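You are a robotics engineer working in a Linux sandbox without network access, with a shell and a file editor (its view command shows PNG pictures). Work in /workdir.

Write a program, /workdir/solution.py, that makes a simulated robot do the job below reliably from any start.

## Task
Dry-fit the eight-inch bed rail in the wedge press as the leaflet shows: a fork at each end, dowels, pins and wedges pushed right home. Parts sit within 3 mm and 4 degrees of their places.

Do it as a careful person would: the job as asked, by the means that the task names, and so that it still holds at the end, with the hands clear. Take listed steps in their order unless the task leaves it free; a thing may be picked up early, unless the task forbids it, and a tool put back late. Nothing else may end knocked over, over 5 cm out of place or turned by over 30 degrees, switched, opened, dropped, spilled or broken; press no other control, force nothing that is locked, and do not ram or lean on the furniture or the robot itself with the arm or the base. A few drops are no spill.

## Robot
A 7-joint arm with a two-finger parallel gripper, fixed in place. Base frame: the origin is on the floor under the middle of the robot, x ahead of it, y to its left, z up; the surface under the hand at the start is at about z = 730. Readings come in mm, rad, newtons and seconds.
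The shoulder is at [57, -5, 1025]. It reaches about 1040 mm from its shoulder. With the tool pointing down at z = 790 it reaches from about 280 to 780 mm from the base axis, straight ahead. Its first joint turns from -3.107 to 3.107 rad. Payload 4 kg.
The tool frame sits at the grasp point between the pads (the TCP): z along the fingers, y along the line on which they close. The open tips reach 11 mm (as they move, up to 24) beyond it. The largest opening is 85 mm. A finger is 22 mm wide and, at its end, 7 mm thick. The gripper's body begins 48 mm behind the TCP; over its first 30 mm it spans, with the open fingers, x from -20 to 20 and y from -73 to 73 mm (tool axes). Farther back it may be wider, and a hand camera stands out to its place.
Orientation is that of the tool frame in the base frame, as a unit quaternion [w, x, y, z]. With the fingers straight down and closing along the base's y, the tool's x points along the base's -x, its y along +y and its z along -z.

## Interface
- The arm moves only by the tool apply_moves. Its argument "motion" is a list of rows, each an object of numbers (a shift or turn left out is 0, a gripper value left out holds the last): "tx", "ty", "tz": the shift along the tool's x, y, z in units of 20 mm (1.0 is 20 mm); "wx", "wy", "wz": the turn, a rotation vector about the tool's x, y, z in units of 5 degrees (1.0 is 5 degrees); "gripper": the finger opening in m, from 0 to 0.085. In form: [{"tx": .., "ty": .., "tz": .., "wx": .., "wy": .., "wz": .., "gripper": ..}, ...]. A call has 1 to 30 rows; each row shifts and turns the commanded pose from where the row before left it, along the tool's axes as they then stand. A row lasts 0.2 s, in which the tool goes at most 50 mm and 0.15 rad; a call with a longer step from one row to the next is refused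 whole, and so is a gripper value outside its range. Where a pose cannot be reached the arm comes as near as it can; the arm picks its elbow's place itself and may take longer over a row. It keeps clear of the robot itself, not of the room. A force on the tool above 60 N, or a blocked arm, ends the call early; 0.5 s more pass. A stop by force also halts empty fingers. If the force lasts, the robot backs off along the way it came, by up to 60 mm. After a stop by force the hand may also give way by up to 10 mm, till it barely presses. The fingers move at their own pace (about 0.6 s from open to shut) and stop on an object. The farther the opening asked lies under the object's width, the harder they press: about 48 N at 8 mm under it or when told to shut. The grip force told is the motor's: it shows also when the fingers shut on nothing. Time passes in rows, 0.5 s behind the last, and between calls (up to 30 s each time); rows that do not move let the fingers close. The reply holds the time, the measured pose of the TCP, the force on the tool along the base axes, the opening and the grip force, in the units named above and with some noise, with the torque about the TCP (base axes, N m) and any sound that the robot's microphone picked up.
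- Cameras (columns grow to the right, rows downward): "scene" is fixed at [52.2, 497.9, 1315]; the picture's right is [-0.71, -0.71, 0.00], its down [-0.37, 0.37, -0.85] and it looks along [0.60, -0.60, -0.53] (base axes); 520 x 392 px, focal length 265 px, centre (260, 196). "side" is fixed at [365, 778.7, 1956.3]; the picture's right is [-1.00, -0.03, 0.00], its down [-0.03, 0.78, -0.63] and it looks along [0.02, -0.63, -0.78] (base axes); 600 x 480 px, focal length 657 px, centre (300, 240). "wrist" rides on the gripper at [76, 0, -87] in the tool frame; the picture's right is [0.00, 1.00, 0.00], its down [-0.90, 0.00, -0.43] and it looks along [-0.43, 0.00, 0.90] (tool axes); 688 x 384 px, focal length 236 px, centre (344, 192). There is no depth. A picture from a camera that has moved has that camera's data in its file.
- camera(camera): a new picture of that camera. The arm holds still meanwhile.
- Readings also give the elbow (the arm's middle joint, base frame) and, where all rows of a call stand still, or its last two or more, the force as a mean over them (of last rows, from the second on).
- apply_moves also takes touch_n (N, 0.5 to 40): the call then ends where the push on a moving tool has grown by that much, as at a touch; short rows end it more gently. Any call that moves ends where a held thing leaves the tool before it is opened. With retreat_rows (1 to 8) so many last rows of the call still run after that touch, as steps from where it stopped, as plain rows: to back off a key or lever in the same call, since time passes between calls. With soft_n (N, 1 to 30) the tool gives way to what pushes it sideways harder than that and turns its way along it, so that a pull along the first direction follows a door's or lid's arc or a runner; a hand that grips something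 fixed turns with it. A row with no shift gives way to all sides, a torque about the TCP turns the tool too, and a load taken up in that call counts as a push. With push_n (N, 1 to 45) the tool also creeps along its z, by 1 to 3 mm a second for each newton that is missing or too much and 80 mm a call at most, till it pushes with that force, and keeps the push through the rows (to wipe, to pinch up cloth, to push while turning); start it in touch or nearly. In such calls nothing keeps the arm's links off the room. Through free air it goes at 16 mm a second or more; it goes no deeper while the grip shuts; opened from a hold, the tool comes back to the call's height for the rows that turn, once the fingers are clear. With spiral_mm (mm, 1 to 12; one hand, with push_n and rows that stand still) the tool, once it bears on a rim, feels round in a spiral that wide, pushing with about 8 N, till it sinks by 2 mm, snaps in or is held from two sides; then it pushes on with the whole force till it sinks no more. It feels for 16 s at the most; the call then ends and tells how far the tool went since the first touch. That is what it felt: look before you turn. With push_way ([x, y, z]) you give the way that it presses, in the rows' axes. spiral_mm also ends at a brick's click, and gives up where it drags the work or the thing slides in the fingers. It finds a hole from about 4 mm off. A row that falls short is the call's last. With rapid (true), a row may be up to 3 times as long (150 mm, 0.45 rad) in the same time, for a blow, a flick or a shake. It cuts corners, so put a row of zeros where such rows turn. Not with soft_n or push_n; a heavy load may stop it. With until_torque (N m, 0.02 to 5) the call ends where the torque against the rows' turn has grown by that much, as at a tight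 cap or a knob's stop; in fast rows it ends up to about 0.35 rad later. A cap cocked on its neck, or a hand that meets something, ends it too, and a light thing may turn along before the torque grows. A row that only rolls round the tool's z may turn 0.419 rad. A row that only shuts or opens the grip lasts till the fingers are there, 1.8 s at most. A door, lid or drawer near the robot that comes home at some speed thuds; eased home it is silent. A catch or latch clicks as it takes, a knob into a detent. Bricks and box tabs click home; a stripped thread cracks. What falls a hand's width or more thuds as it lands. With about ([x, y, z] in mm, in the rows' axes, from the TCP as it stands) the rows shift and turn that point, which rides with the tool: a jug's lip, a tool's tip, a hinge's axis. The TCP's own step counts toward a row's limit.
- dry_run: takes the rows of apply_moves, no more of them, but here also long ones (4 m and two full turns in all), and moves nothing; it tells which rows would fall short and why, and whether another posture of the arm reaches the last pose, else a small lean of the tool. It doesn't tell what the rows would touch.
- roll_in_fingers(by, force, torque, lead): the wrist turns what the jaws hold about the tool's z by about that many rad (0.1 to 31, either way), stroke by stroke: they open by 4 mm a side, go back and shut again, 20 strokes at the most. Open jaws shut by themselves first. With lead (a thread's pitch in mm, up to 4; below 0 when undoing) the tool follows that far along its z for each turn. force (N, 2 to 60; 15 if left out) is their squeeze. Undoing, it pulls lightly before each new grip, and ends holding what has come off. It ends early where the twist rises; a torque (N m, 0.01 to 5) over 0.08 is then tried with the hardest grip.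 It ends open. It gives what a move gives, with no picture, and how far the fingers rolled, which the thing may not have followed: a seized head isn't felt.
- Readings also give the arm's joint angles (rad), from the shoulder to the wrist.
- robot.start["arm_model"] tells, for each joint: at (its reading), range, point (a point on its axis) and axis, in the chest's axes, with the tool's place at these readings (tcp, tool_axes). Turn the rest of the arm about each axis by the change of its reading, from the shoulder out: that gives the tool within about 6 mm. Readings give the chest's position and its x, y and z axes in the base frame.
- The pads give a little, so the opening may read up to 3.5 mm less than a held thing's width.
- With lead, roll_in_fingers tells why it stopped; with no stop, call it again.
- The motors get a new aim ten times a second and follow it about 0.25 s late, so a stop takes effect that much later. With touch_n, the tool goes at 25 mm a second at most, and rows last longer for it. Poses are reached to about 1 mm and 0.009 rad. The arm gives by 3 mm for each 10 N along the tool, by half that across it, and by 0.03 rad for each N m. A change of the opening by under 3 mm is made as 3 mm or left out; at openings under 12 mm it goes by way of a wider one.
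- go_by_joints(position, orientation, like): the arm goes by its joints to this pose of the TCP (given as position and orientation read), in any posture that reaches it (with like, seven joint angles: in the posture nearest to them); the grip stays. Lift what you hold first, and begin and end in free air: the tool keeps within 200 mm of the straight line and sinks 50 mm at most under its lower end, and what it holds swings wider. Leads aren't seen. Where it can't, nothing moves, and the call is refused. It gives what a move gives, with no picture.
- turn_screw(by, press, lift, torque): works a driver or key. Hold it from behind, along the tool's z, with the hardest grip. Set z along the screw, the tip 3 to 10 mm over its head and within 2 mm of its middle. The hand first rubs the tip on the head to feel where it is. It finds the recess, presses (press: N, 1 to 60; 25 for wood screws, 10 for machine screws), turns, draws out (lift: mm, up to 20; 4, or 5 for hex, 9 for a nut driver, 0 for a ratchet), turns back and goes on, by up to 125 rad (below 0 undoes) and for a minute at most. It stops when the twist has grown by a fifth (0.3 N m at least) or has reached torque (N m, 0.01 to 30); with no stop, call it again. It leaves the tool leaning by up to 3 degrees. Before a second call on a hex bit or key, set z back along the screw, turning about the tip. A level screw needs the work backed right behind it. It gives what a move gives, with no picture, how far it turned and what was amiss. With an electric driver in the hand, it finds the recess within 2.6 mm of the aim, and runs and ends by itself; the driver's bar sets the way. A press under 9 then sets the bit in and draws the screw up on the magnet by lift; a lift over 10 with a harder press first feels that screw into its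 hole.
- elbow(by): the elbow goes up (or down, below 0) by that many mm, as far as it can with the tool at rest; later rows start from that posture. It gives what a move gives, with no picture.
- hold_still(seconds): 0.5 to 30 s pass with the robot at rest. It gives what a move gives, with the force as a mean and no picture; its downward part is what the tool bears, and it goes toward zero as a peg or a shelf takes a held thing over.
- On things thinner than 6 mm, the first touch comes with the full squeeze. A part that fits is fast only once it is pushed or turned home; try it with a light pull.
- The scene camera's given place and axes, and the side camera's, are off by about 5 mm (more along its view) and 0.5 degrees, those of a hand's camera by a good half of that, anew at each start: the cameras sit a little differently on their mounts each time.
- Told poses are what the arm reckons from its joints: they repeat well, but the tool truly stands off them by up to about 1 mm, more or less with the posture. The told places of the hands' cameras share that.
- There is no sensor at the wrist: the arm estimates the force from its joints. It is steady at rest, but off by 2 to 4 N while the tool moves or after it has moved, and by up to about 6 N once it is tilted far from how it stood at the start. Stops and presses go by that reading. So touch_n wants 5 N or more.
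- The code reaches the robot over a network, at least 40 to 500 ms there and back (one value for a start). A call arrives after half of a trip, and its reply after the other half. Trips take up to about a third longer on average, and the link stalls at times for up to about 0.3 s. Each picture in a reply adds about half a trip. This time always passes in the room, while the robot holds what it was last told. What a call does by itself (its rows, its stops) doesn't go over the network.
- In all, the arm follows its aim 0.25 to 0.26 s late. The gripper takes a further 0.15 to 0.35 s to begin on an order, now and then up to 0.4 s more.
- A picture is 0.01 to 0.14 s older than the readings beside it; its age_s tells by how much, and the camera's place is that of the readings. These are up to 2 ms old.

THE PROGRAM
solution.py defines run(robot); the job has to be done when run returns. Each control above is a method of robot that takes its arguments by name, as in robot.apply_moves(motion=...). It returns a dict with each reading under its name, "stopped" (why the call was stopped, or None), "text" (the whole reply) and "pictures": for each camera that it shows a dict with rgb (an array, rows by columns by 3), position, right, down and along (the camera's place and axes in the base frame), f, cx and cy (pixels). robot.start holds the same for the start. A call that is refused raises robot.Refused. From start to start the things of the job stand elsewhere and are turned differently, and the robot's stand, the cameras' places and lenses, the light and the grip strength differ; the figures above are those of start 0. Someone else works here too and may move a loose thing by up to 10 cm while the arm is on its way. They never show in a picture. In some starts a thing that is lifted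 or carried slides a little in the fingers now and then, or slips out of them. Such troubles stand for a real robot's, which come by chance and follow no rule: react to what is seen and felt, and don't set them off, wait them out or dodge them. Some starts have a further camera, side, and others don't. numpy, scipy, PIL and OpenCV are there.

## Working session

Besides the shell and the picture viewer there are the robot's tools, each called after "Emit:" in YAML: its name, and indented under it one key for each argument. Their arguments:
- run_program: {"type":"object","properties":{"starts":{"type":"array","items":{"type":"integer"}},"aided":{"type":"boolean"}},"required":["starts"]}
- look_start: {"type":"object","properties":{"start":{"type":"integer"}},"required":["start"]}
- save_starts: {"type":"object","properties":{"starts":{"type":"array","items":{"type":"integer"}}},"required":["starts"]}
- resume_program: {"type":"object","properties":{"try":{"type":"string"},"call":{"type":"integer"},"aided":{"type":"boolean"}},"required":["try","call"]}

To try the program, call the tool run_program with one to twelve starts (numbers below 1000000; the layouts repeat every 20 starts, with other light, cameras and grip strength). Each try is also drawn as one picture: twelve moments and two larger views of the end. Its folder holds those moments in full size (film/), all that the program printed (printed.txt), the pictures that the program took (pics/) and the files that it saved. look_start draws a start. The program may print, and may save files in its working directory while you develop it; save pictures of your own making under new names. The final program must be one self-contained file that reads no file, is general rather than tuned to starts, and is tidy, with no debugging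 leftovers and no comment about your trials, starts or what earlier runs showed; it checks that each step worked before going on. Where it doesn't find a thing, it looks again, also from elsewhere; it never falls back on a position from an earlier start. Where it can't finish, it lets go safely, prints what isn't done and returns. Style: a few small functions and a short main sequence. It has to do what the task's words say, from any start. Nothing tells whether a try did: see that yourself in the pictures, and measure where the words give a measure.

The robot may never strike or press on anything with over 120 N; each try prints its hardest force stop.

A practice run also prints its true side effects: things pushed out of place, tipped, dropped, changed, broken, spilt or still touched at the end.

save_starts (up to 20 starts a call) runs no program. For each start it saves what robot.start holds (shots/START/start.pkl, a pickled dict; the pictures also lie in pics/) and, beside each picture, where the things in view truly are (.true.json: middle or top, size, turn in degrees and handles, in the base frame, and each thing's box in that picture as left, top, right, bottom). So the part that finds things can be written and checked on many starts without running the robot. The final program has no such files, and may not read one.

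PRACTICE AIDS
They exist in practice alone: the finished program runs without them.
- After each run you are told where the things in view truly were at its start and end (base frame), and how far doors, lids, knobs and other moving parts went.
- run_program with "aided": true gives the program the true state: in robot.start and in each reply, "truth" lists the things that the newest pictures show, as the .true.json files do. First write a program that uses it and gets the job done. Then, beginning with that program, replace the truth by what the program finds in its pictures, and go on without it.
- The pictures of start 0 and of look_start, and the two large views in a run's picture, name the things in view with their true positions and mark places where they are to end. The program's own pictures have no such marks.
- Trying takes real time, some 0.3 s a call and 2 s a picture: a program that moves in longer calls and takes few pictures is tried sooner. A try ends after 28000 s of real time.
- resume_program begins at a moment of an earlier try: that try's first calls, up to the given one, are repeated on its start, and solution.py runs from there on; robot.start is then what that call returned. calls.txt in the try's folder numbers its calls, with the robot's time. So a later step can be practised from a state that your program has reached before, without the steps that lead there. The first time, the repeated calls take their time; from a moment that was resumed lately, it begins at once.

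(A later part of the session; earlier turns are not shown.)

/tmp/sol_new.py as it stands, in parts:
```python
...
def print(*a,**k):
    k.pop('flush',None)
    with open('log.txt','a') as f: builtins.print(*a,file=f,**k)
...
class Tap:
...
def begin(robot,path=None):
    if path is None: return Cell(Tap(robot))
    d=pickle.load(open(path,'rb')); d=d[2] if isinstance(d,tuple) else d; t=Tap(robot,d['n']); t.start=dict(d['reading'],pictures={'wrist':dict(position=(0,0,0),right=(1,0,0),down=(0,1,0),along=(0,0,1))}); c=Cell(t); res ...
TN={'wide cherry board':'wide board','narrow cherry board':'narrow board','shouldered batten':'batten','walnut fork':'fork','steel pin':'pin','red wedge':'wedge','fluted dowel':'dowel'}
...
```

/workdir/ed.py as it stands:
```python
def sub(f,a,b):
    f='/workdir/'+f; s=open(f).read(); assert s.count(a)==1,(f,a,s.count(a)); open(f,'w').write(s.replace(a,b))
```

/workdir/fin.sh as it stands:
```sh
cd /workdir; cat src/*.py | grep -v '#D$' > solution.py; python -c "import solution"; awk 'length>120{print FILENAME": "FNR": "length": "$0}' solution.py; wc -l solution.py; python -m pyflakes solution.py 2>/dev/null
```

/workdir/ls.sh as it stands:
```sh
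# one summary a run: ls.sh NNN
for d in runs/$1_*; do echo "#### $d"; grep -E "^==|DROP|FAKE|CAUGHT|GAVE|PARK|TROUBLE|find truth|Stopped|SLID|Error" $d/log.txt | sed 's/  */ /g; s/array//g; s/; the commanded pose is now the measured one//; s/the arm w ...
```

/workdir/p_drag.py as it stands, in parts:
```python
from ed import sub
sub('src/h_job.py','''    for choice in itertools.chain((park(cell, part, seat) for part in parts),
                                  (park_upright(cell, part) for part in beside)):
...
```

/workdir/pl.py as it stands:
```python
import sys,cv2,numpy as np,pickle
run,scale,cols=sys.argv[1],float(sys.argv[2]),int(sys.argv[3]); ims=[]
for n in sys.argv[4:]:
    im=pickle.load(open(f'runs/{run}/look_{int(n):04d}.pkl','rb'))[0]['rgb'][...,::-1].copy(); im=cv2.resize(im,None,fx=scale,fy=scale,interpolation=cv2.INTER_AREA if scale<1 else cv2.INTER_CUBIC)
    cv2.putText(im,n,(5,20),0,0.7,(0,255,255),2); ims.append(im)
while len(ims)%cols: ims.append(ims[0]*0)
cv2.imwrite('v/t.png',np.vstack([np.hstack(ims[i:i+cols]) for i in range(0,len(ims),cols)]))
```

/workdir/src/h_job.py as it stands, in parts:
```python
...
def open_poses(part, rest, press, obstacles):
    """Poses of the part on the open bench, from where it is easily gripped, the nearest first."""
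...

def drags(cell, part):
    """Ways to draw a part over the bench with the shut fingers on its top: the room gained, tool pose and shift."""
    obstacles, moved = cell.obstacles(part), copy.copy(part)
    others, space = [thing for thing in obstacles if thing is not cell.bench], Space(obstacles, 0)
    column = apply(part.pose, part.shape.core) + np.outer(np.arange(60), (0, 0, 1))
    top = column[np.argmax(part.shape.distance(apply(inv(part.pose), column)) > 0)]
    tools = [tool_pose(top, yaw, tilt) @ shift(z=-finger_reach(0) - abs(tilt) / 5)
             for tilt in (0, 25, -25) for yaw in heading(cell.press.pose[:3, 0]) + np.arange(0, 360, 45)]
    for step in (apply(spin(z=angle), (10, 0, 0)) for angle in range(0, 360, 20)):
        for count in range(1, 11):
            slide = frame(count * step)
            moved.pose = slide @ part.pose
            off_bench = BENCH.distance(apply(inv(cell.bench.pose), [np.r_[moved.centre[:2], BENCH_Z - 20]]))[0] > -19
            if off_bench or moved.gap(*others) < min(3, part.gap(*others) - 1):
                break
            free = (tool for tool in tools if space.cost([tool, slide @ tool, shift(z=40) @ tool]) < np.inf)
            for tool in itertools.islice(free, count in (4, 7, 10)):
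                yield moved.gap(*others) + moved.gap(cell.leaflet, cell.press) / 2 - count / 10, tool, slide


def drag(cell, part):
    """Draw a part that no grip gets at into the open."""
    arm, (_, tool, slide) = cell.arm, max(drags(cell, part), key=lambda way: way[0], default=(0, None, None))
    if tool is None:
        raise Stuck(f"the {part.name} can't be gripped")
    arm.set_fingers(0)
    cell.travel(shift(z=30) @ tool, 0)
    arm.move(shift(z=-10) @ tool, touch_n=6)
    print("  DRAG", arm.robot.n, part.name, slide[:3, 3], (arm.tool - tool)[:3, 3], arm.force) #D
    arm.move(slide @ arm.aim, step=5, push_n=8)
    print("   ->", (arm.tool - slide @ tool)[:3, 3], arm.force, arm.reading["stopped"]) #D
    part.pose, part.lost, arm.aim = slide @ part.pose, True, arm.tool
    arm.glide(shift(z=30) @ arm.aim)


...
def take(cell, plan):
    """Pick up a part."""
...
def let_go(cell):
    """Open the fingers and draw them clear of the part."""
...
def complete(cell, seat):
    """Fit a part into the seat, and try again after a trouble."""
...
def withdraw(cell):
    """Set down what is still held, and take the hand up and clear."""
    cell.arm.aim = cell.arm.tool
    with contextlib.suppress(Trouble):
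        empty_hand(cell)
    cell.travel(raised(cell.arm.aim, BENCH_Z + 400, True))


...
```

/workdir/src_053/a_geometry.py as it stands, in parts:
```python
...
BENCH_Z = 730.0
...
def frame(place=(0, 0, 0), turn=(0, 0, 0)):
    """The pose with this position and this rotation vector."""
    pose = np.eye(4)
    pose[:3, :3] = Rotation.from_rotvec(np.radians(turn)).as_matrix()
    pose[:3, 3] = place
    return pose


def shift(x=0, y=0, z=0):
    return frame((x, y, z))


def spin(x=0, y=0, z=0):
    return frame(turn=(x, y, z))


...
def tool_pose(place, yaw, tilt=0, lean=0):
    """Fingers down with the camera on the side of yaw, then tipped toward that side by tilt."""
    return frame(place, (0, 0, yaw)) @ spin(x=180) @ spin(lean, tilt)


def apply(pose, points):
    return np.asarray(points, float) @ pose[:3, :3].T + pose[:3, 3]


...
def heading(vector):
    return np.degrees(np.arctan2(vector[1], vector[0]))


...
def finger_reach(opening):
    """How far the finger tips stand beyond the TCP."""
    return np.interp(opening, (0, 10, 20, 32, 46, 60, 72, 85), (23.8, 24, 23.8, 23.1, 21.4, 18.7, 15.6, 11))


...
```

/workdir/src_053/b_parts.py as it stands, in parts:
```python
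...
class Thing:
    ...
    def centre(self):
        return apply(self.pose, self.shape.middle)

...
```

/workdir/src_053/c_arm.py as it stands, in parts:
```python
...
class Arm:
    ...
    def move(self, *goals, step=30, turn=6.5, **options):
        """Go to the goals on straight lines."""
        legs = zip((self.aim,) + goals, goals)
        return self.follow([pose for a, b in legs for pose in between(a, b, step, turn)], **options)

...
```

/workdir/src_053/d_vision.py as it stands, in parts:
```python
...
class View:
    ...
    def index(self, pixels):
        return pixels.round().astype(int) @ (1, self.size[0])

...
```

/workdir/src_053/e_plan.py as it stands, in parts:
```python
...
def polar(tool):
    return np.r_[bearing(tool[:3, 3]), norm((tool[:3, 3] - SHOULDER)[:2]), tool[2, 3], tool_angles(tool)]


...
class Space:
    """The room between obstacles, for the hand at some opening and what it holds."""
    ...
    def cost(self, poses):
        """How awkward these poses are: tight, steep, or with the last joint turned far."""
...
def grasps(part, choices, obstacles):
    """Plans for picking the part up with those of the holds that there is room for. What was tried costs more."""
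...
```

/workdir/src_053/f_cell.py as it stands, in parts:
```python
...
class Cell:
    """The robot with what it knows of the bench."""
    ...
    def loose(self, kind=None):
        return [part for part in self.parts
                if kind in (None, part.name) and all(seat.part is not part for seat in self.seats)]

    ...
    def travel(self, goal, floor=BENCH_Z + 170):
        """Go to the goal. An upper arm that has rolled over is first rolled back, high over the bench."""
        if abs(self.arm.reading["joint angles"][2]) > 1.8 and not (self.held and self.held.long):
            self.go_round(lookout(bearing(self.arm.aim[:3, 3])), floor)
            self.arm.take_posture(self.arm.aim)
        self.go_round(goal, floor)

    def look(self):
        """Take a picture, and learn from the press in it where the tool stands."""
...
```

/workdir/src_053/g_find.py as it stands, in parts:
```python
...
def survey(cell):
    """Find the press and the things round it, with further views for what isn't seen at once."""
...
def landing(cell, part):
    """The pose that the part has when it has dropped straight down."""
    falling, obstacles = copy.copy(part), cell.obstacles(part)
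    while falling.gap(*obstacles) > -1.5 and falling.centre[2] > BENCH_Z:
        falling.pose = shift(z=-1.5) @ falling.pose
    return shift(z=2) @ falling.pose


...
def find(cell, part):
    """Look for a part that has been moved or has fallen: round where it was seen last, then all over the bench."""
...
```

```bash
cd /workdir && python - <<'EOF'
s=open('src/h_job.py').read()
a=s.index('def drags('); b=s.index('def drag(')
s=s[:a]+'''def drags(cell, part):
    """Ways to draw a part over the bench with the shut fingers on its top: their worth, the tool's pose, the shift."""
    obstacles, moved = cell.obstacles(part), copy.copy(part)
    others, space = [thing for thing in obstacles if thing is not cell.bench], Space(obstacles, 0)
    column = apply(part.pose, part.shape.core) + np.outer(np.arange(60), (0, 0, 1))
    top = column[np.argmax(part.shape.distance(apply(inv(part.pose), column)) > 0)]
    tools = [tool_pose(top, heading(cell.press.pose[:3, 0]) + yaw, tilt) @ shift(z=-finger_reach(0) - abs(tilt) / 5)
             for tilt in (0, 20, -20, 40, -40) for yaw in range(0, 360, 45)]
    for angle in range(0, 360, 20):
        for distance in range(10, 101, 10):
            slide = frame(apply(spin(z=angle), (distance, 0, 0)))
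            moved.pose = slide @ part.pose
            gap, below = moved.gap(*others), np.r_[moved.centre[:2], BENCH_Z - 20]
            if gap < min(3, part.gap(*others) - 1) or cell.bench.distance([below]) > -19:
                break
            free = (tool for tool in tools if space.cost([tool, slide @ tool, shift(z=30) @ tool]) < np.inf)
            for tool in itertools.islice(free, distance in (40, 70, 100)):
                yield gap - abs(polar(slide @ tool)[1] - 480) / 6 - distance / 20, tool, slide


'''+s[b:]
open('src/h_job.py','w').write(s)
EOF
cat > t12.py <<'EOF'
# physics of the drag, on parts as they are laid out
def tru(c,part):
    c.look(); tr=c.arm.robot.last.get('truth'); tr=tr['things'] if isinstance(tr,dict) else tr
    T=[t for t in tr if TN.get(t['name'])==part.name]
    if T: t=min(T,key=lambda t:norm(np.array(t['centre'])-part.centre)); print('  FAKE truth',part.name,np.array(t['centre'])-part.centre,t['yaw'],t['tilt'])
def run(robot):
    c=Cell(Tap(robot)); survey(c)
    for kind in ('batten','wedge','wedge'):
        part=[p for p in c.loose(kind) if not p.lost][0]
        try: drag(c,part); tru(c,part)
        except (Stuck,Trouble) as e: print('GAVE',e)
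    # a fork and a pin are laid down first
    for kind,k in (('fork',1),('pin',1),('dowel',1)):
        part=c.loose(kind)[0]
        try:
            plan=min(grasps(part,part.holds,c.obstacles(part)),key=lambda p:p.cost); take(c,plan)
            pose=next(open_poses(part,part.lies[0],c.press,c.obstacles()))
            goal=shift(z=15)@pose@(spin(y=35) if kind!='pin' else np.eye(4))@inv(part.grip)
            if c.space().gap(goal)<2: goal=shift(z=15)@pose@(spin(y=-35) if kind!='pin' else np.eye(4))@inv(part.grip)
            c.travel(goal); part.lost=True; let_go(c); part.pose=landing(c,part); find(c,part); drag(c,part); tru(c,part)
        except (Stuck,Trouble) as e: print('GAVE',e)
    withdraw(c)
EOF
sh mk.sh t12.py
```

```text
(no output)
```

Emit:
run_program:
  starts: [548]
  aided: true

```text
start 548: the program ran to its end; ended at 552 s after 286 calls; force stops 1, the hardest at 60 N; side effects: none; picture: runs/054_start548/film.png
truly, at the start (base frame, mm): wide cherry board middle [545.0, 246.0, 805.0], turned 0.0 degrees; narrow cherry board middle [545.0, 174.0, 773.0], turned 0.0 degrees; shouldered batten middle [381.0, -96.0, 741.0], turned -90.0 degrees; walnut fork middle [447.0, -551.0, 782.0], turned -108.0 degrees; steel pin middle [545.0, -394.0, 755.0], turned -90.0 degrees; red wedge middle [456.0, 62.0, 740.0], turned -101.0 degrees; walnut fork middle [569.0, -538.0, 782.0], turned -118.0 degrees; steel pin middle [545.0, -447.0, 755.0], turned -90.0 degrees; red wedge middle [459.0, -183.0, 740.0], turned -79.0 degrees; fluted dowel middle [398.0, -396.0, 756.0], turned -90.0 degrees; fluted dowel middle [398.0, -440.0, 756.0], turned -90.0 degrees; fluted dowel middle [398.0, -484.0, 756.0], turned -90.0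 degrees; fluted dowel middle [442.0, -396.0, 756.0], turned -90.0 degrees; fluted dowel middle [442.0, -440.0, 756.0], turned -90.0 degrees; fluted dowel middle [442.0, -484.0, 756.0], turned -90.0 degrees
truly, at the end (base frame, mm): wide cherry board middle [545.0, 246.0, 805.0], turned 0.0 degrees; narrow cherry board middle [545.0, 174.0, 773.0], turned 0.0 degrees; shouldered batten middle [363.0, -131.0, 741.0], turned -91.0 degrees; walnut fork middle [478.0, -588.0, 753.0], turned -177.0 degrees; steel pin middle [545.0, -394.0, 755.0], turned -90.0 degrees; red wedge middle [458.0, 47.0, 740.0], turned -101.0 degrees; walnut fork middle [569.0, -538.0, 782.0], turned -118.0 degrees; steel pin middle [353.0, -535.0, 739.0], turned -173.0 degrees; red wedge middle [455.0, -211.0, 740.0], turned -79.0 degrees; fluted dowel middle [409.0, -351.0, 752.0], turned 177.0 degrees; fluted dowel middle [398.0, -440.0, 756.0], turned -90.0 degrees; fluted dowel middle [398.0, -484.0, 756.0], turned -90.0 degrees; fluted dowel middle [442.0, -396.0, 756.0], turned -90.0 degrees; fluted dowel middle [442.0, -440.0, 756.0], turned -90.0 degrees; fluted dowel middle [440.0, -482.0, 756.0], turned -93.0 degrees
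```

```bash
cd /workdir && grep -E -A1 'DRAG|FAKE|GAVE|find truth' runs/054_start548/log.txt | grep -v '^--' | cut -c1-200; sh fin.sh
```

```text
  DRAG 49 batten [-20.   -34.64   0.  ] [-0.93  0.24 -0.94] [ 1.3  0.6 -0.1]
   -> [ 1.77 -0.22 -1.24] [ 0.1 -0.6  8.5] None
  FAKE truth batten [2.97 1.18 0.26] -91.0 0
  DRAG 56 wedge [ -6.95 -39.39   0.  ] [-0.54 -0.75 -1.45] [ 0.  -1.1 -1.2]
  TEXT 57 joints allow a turn about the tool's z of: [5.76, -2.618] | stops so far: 1, the hardest at 60 N | stopped in row 7: the force on the tool passed its limit at 60 N (the readings are from aft
  FAKE truth wedge [ 8.88 25.25  0.44] -101.0 0
  DRAG 63 wedge [ -6.95 -39.39   0.  ] [ 0.1   0.59 -1.99] [-0.5  0.1  0.8]
   -> [ 1.85  1.98 -1.88] [1.4 3.3 7.9] None
  FAKE truth wedge [ 3.19 12.25  0.06] -79.0 0
  hold fork 0.5 [-108.3     0.11   -0.04] 60
  find truth [(array([-402.,   77.,   22.]), 90)]
  ELBOW 122 50.00236770830157 [-0.728, 1.07, 0.559, 0.641, -0.482, 1.517, -2.187]
  DRAG 131 fork [-12.16 -68.94   0.  ] [-0.13 -0.02 -0.94] [ 0.5  0.1 -0.4]
   -> [ 1.33 -1.39 -1.03] [-1.5 -1.5  7.3] None
  FAKE truth fork [ 1.76 -0.26  0.62] -177.0 90
  hold pin 0.4 [-0.28 -0.07 -0.09] 36
  find truth [(array([-474.,  179.,    8.]), 46)]
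  DRAG 199 pin [-35.    60.62   0.  ] [-0.12  0.74 -0.6 ] [ 1.  -0.4 -0.1]
   -> [ 1.27 -1.58 -0.91] [ 1.1 -0.3  9.5] None
  FAKE truth pin [ 2.37 -4.36  1.17] -173.0 45
  hold dowel 5.5 [-60.16   0.05  -0.11] 24
  find truth [(array([-252.,  160.,   14.]), 56)]
  ELBOW 273 81.70806436862988 [-1.072, 0.757, -0.438, 1.559, 0.377, 0.911, 0.042]
  DRAG 280 dowel [ 6.95 39.39  0.  ] [0.91 0.37 4.39] [ 0.3 -0.5  0.3]
   -> [  0.06   0.38 -18.72] [-0.9 -1.2 -2.2] None
  FAKE truth dowel [ -3.46 -21.15   5.84] 177.0 0
  ELBOW 283 51.12689611255332 [-0.913, 0.747, -0.246, 1.717, 0.257, 0.703, 2.105]
1569 solution.py
```

```bash
cd /workdir; grep -A3 'DRAG 56' runs/054_start548/log.txt | cut -c1-700; sed -n 50,66p runs/054_start548/calls.txt; ls runs/054_start548/look_00[456]*; python pl.py 054_start548 1 2 $(ls runs/054_start548/look_00[56]* | sed 's/.*_00//; s/.pkl//' | head -4)
```

```text
  DRAG 56 wedge [ -6.95 -39.39   0.  ] [-0.54 -0.75 -1.45] [ 0.  -1.1 -1.2]
  TEXT 57 joints allow a turn about the tool's z of: [5.76, -2.618] | stops so far: 1, the hardest at 60 N | stopped in row 7: the force on the tool passed its limit at 60 N (the readings are from after the stop); the commanded pose is now the measured one [-0.1   0.64 -0.15  2.05  0.2   0.46  1.35]
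   -> [ 5.91 18.84 -1.14] [-0.8 -1.9 -0.5] stopped in row 7: the force on the tool passed its limit at 60 N (the readings are from after the stop); the commanded pose is now the measured one
   TRUE off 59 wedge [ 8.88 25.25  0.44] -101.0 0 [730.0, 750.0]
50 107.7 s apply_moves
51 108.6 s apply_moves
52 108.9 s camera
53 110.3 s apply_moves
54 112.8 s apply_moves
55 114.2 s apply_moves
56 116.7 s apply_moves
57 118.7 s apply_moves
58 119.6 s apply_moves
59 119.9 s camera
60 121.3 s apply_moves
61 123.8 s apply_moves
62 125.1 s apply_moves
63 127.6 s apply_moves
64 130.2 s apply_moves
65 131.1 s apply_moves
66 131.4 s camera
runs/054_start548/look_0042.pkl
runs/054_start548/look_0045.pkl
runs/054_start548/look_0052.pkl
runs/054_start548/look_0059.pkl
runs/054_start548/look_0066.pkl
```

View /workdir/v/t.png

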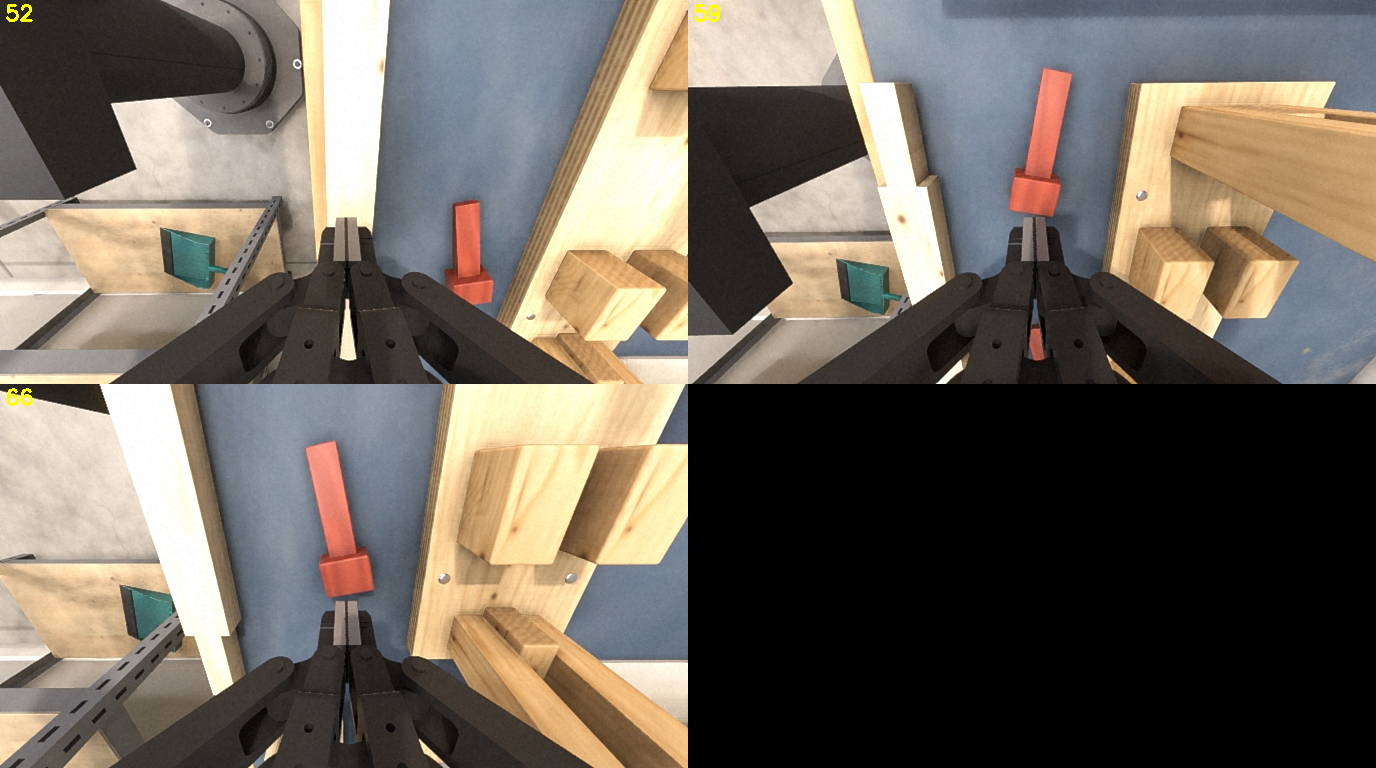

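```bash
cd /workdir && cat > p_drag2.py <<'EOF'
from ed import sub
sub('src/h_job.py','''    arm.move(slide @ arm.aim, step=5, push_n=8)
''','''    arm.move(shift(z=-2) @ arm.aim, shift(z=-2) @ slide @ arm.aim, step=2.5, touch_n=20)
''')
sub('src/h_job.py','''    part.pose, part.lost, arm.aim = slide @ part.pose, True, arm.tool
''','''    part.pose, part.lost = slide @ part.pose, True
''')
EOF
python p_drag2.py; sed -i "s/(('fork',1),('pin',1),('dowel',1))/(('fork',1),('pin',1))/" t12.py; sh mk.sh t12.py; tail -12 runs/053_start542/log.txt | cut -c1-150; ls runs/053_start542/look_13[56]*; tail -8 runs/053_start542/calls.txt
```

```text
   flat [(0.7, array([-120.,  148.,   10.])), (0.7, array([-120.,  148.,   10.])), (0.64, array([-122.,  148.,    3.]))]
  ELBOW 1355 67.89304594184249 [-0.44, 0.339, 0.702, 1.915, -0.26, 0.981, -0.403]
   -> 34.06148581253389 [-0.661, 0.305, 0.407, 1.906, -0.145, 0.96, -0.527]
  ELBOW 1359 60.513293553919645 [-0.553, 0.387, 0.564, 1.955, -0.269, 0.871, -1.187]
   -> 15.18850626480921 [-0.831, 0.358, 0.192, 1.944, -0.093, 0.845, -1.37]
  find 1363 wedge 0.79 0.68 [-120.32  148.13   10.05] [-0.  0.  1.]
  find 1363 wedge 0.79 0.68 [-120.32  148.13   10.05] [-0.  0.  1.]
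  find 1363 wedge 0.65 0.55 [-122.33  148.2     3.02] [ 0.21 -0.   -0.98]
  find 1363 wedge 0.65 0.54 [-122.33  148.2     3.01] [ 0.21 -0.   -0.98]
  find 1363 wedge 0.49 0 [-121.31  154.72    1.37] [ 0.09  0.97 -0.21]
  find truth [(array([-121.,  148.,   10.]), 0)]
Stopped: the batten can't be gripped. Not fitted: batten, pin, pin, wedge, wedge.
runs/053_start542/look_1353.pkl
runs/053_start542/look_1358.pkl
runs/053_start542/look_1363.pkl
1358 2200.7 s camera
1359 2203.2 s apply_moves
1360 2204.8 s elbow
1361 2207.1 s apply_moves
1362 2208.1 s apply_moves
1363 2208.2 s camera
1364 2216.7 s apply_moves
1365 2217.7 s apply_moves
```

Emit:
run_program:
  starts: [548]
  aided: true

```text
start 548: the program ran to its end; ended at 404 s after 200 calls; force stops 0; side effects: none; picture: runs/055_start548/film.png
truly, at the start (base frame, mm): wide cherry board middle [545.0, 246.0, 805.0], turned 0.0 degrees; narrow cherry board middle [545.0, 174.0, 773.0], turned 0.0 degrees; shouldered batten middle [381.0, -96.0, 741.0], turned -90.0 degrees; walnut fork middle [447.0, -551.0, 782.0], turned -108.0 degrees; steel pin middle [545.0, -394.0, 755.0], turned -90.0 degrees; red wedge middle [456.0, 62.0, 740.0], turned -101.0 degrees; walnut fork middle [569.0, -538.0, 782.0], turned -118.0 degrees; steel pin middle [545.0, -447.0, 755.0], turned -90.0 degrees; red wedge middle [459.0, -183.0, 740.0], turned -79.0 degrees; fluted dowel middle [398.0, -396.0, 756.0], turned -90.0 degrees; fluted dowel middle [398.0, -440.0, 756.0], turned -90.0 degrees; fluted dowel middle [398.0, -484.0, 756.0], turned -90.0 degrees; fluted dowel middle [442.0, -396.0, 756.0], turned -90.0 degrees; fluted dowel middle [442.0, -440.0, 756.0], turned -90.0 degrees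; fluted dowel middle [442.0, -484.0, 756.0], turned -90.0 degrees
truly, at the end (base frame, mm): wide cherry board middle [545.0, 246.0, 805.0], turned 0.0 degrees; narrow cherry board middle [545.0, 174.0, 773.0], turned 0.0 degrees; shouldered batten middle [363.0, -131.0, 741.0], turned -90.0 degrees; walnut fork middle [464.0, -578.0, 753.0], turned -177.0 degrees; steel pin middle [696.0, -227.0, 739.0], turned 34.0 degrees; red wedge middle [464.0, 26.0, 740.0], turned -101.0 degrees; walnut fork middle [569.0, -538.0, 782.0], turned -118.0 degrees; steel pin middle [545.0, -447.0, 755.0], turned -90.0 degrees; red wedge middle [453.0, -221.0, 740.0], turned -79.0 degrees; fluted dowel middle [398.0, -396.0, 756.0], turned -90.0 degrees; fluted dowel middle [398.0, -440.0, 756.0], turned -90.0 degrees; fluted dowel middle [398.0, -484.0, 756.0], turned -90.0 degrees; fluted dowel middle [442.0, -396.0, 756.0], turned -90.0 degrees; fluted dowel middle [442.0, -440.0, 756.0], turned -90.0 degrees; fluted dowel middle [441.0, -482.0, 756.0], turned -90.0 degrees
```

```bash
cd /workdir && grep -E -A1 'DRAG|FAKE|GAVE|find truth' runs/055_start548/log.txt | grep -v '^--' | cut -c1-200; sh fin.sh
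```

```text
  DRAG 49 batten [-20.   -34.64   0.  ] [ 0.23  0.07 -1.31] [ 0.6 -0.1 -0.8]
   -> [ 2.03 -0.29 -1.21] [2.2 1.2 4. ] None
  FAKE truth batten [2.93 1.31 0.09] -90.0 0
  DRAG 56 wedge [  6.95 -39.39   0.  ] [ 0.12 -0.5  -0.99] [ 0.9 -0.1 -0.7]
   -> [ 1.08  1.49 -0.98] [-0.3  1.8  3.3] None
  FAKE truth wedge [0.95 4.29 0.57] -101.0 0
  DRAG 63 wedge [ -6.95 -39.39   0.  ] [ 0.51 -0.23 -1.84] [ 0.3 -0.3  0.1]
   -> [ 0.86  1.06 -1.93] [1.8 1.8 2.5] None
  FAKE truth wedge [1.14 2.29 0.01] -79.0 0
  hold fork 0.5 [-108.5     0.12   -0.04] 60
  find truth [(array([-404.,   69.,   22.]), 90)]
  DRAG 129 fork [-35.   -60.62   0.  ] [-0.1 -0.  -1.1] [ 0.2 -0.1  0.2]
   -> [ 0.9   0.62 -1.19] [1.1 1.4 2.3] None
  FAKE truth fork [3.41 3.5  0.49] -177.0 90
  hold pin 0.7 [ 0.76 -0.07 -0.11] 36
  find truth [(array([-111., -133.,    9.]), 31)]
  DRAG 194 pin [ 6.95 39.39  0.  ] [-0.2   1.04 -2.2 ] [ 0.2 -0.3 -0.9]
   -> [-0.15  0.45 -4.09] [ 0.1 -0.2 -0.4] None
  FAKE truth pin [ -8.14 -36.5    1.37] 34.0 45
  ELBOW 197 57.57198123301948 [0.01, 1.15, 0.496, 0.817, -0.117, 1.154, -1.34]
1569 solution.py
```

```bash
cd /workdir && sed -i 's/arm.move(shift(z=-2) @ arm.aim, shift(z=-2) @ slide @ arm.aim/arm.move(shift(z=-3) @ arm.aim, shift(z=-3) @ slide @ arm.aim/' src/h_job.py && cat > t13.py <<'EOF'
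def run(robot):
    c=begin(robot,'/workdir/runs/053_start542/look_1363.pkl')
    for p in c.parts: p.lost=False
    try:
        for s in c.seats[10:]: complete(c,s)
    except Stuck as e: print('Stopped',e)
    withdraw(c)
EOF
sh mk.sh t13.py
```

```text
(no output)
```

Emit:
resume_program:
  try: "053_start542"
  call: 1363
  aided: true

```text
start 542: the program ran to its end; ended at 3006 s after 474 calls; force stops 1, the hardest at 60 N; side effects: pressed on rack with the arm or base; picture: runs/056_start542/film.png
truly, at the start (base frame, mm): wide cherry board middle [701.0, -70.0, 805.0], turned -45.0 degrees; narrow cherry board middle [650.0, -121.0, 773.0], turned -45.0 degrees; shouldered batten middle [349.0, -193.0, 741.0], turned -135.0 degrees; walnut fork middle [106.0, -602.0, 782.0], turned -115.0 degrees; steel pin middle [249.0, -522.0, 755.0], turned -135.0 degrees; red wedge middle [463.0, -169.0, 740.0], turned 25.0 degrees; walnut fork middle [176.0, -664.0, 782.0], turned -133.0 degrees; steel pin middle [211.0, -560.0, 755.0], turned -135.0 degrees; red wedge middle [277.0, -351.0, 740.0], turned -140.0 degrees; fluted dowel middle [112.0, -451.0, 756.0], turned -135.0 degrees; fluted dowel middle [174.0, -451.0, 756.0], turned -135.0 degrees
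truly, at the end (base frame, mm): wide cherry board middle [462.0, -340.0, 815.0], turned -135.0 degrees; narrow cherry board middle [462.0, -341.0, 916.0], turned 45.0 degrees; shouldered batten middle [462.0, -340.0, 976.0], turned -135.0 degrees; walnut fork middle [553.0, -249.0, 913.0], turned -135.0 degrees; steel pin middle [335.0, -458.0, 1003.0], turned -135.0 degrees; red wedge middle [581.0, -223.0, 997.0], turned 45.0 degrees; walnut fork middle [370.0, -432.0, 913.0], turned -135.0 degrees; steel pin middle [579.0, -214.0, 1003.0], turned -135.0 degrees; red wedge middle [120.0, -647.0, 740.0], turned 1.0 degrees; fluted dowel middle [411.0, -391.0, 881.0], turned 176.0 degrees; fluted dowel middle [547.0, -255.0, 881.0], turned -104.0 degrees; rail leaflet middle [278.0, -764.0, 863.0], turned -135.0 degrees
```

```bash
cd /workdir && sh fin.sh; sed -i 's/DROP|FAKE/DROP|DRAG|FAKE/' ls.sh; sh ls.sh 056
```

```text
1569 solution.py
#### runs/056_start542
[] DRAG 1372 batten [-37.59 -13.68 0. ] [-0.01 -0.04 -1.42] [1.7 0.8 2.5]
[] find truth [(([-13., 95., 11.]), 0)]
[14] TROUBLE 1554  row 1: the held thing left the tool 0.0
[14] find truth [(([-127., 173., 14.]), 90)]
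[14] TROUBLE 1555  row 1: the held thing left the tool 0.0
[14] find truth [(([-127., 173., 14.]), 90)]
[14] PARK wedge [-459.98 190.03 23.99] [-1. 0. 0.]
[14] SLID 1627 wedge 9.0
[14] TROUBLE 1631 the arm was stopped on its way: None 28.7
[14] find truth [(([-469., 190., 45.]), 90)]
[14] PARK wedge [-455.04 15.04 0.01] [ 0. -0. 1.]
[14] SLID 1678 wedge 3.1
[14] TROUBLE 1685  row 5: the arm was blocked (upper arm on something outside) 32.0
[14] find truth [(([-466., 190., 45.]), 90)]
[14] PARK wedge [-155.04 175.04 0.01] [ 0. -0. 1.]
[14] SLID 1751 wedge 4.9
[14] TROUBLE 1761  row 3: the arm was blocked (upper arm on something outside) 32.0
[14] find truth [(([-466., 190., 45.]), 90)]
[14] PARK wedge [-455.04 15.04 0.01] [ 0. -0. 1.]
[14] SLID 1817 wedge 4.2
[14] TROUBLE 1828 the wedge met something on its way 32.0
[14] TROUBLE 1834  row 1: the arm was blocked (upper arm on something outside) 40.3
[14]Stopped the wedge doesn't go home
```

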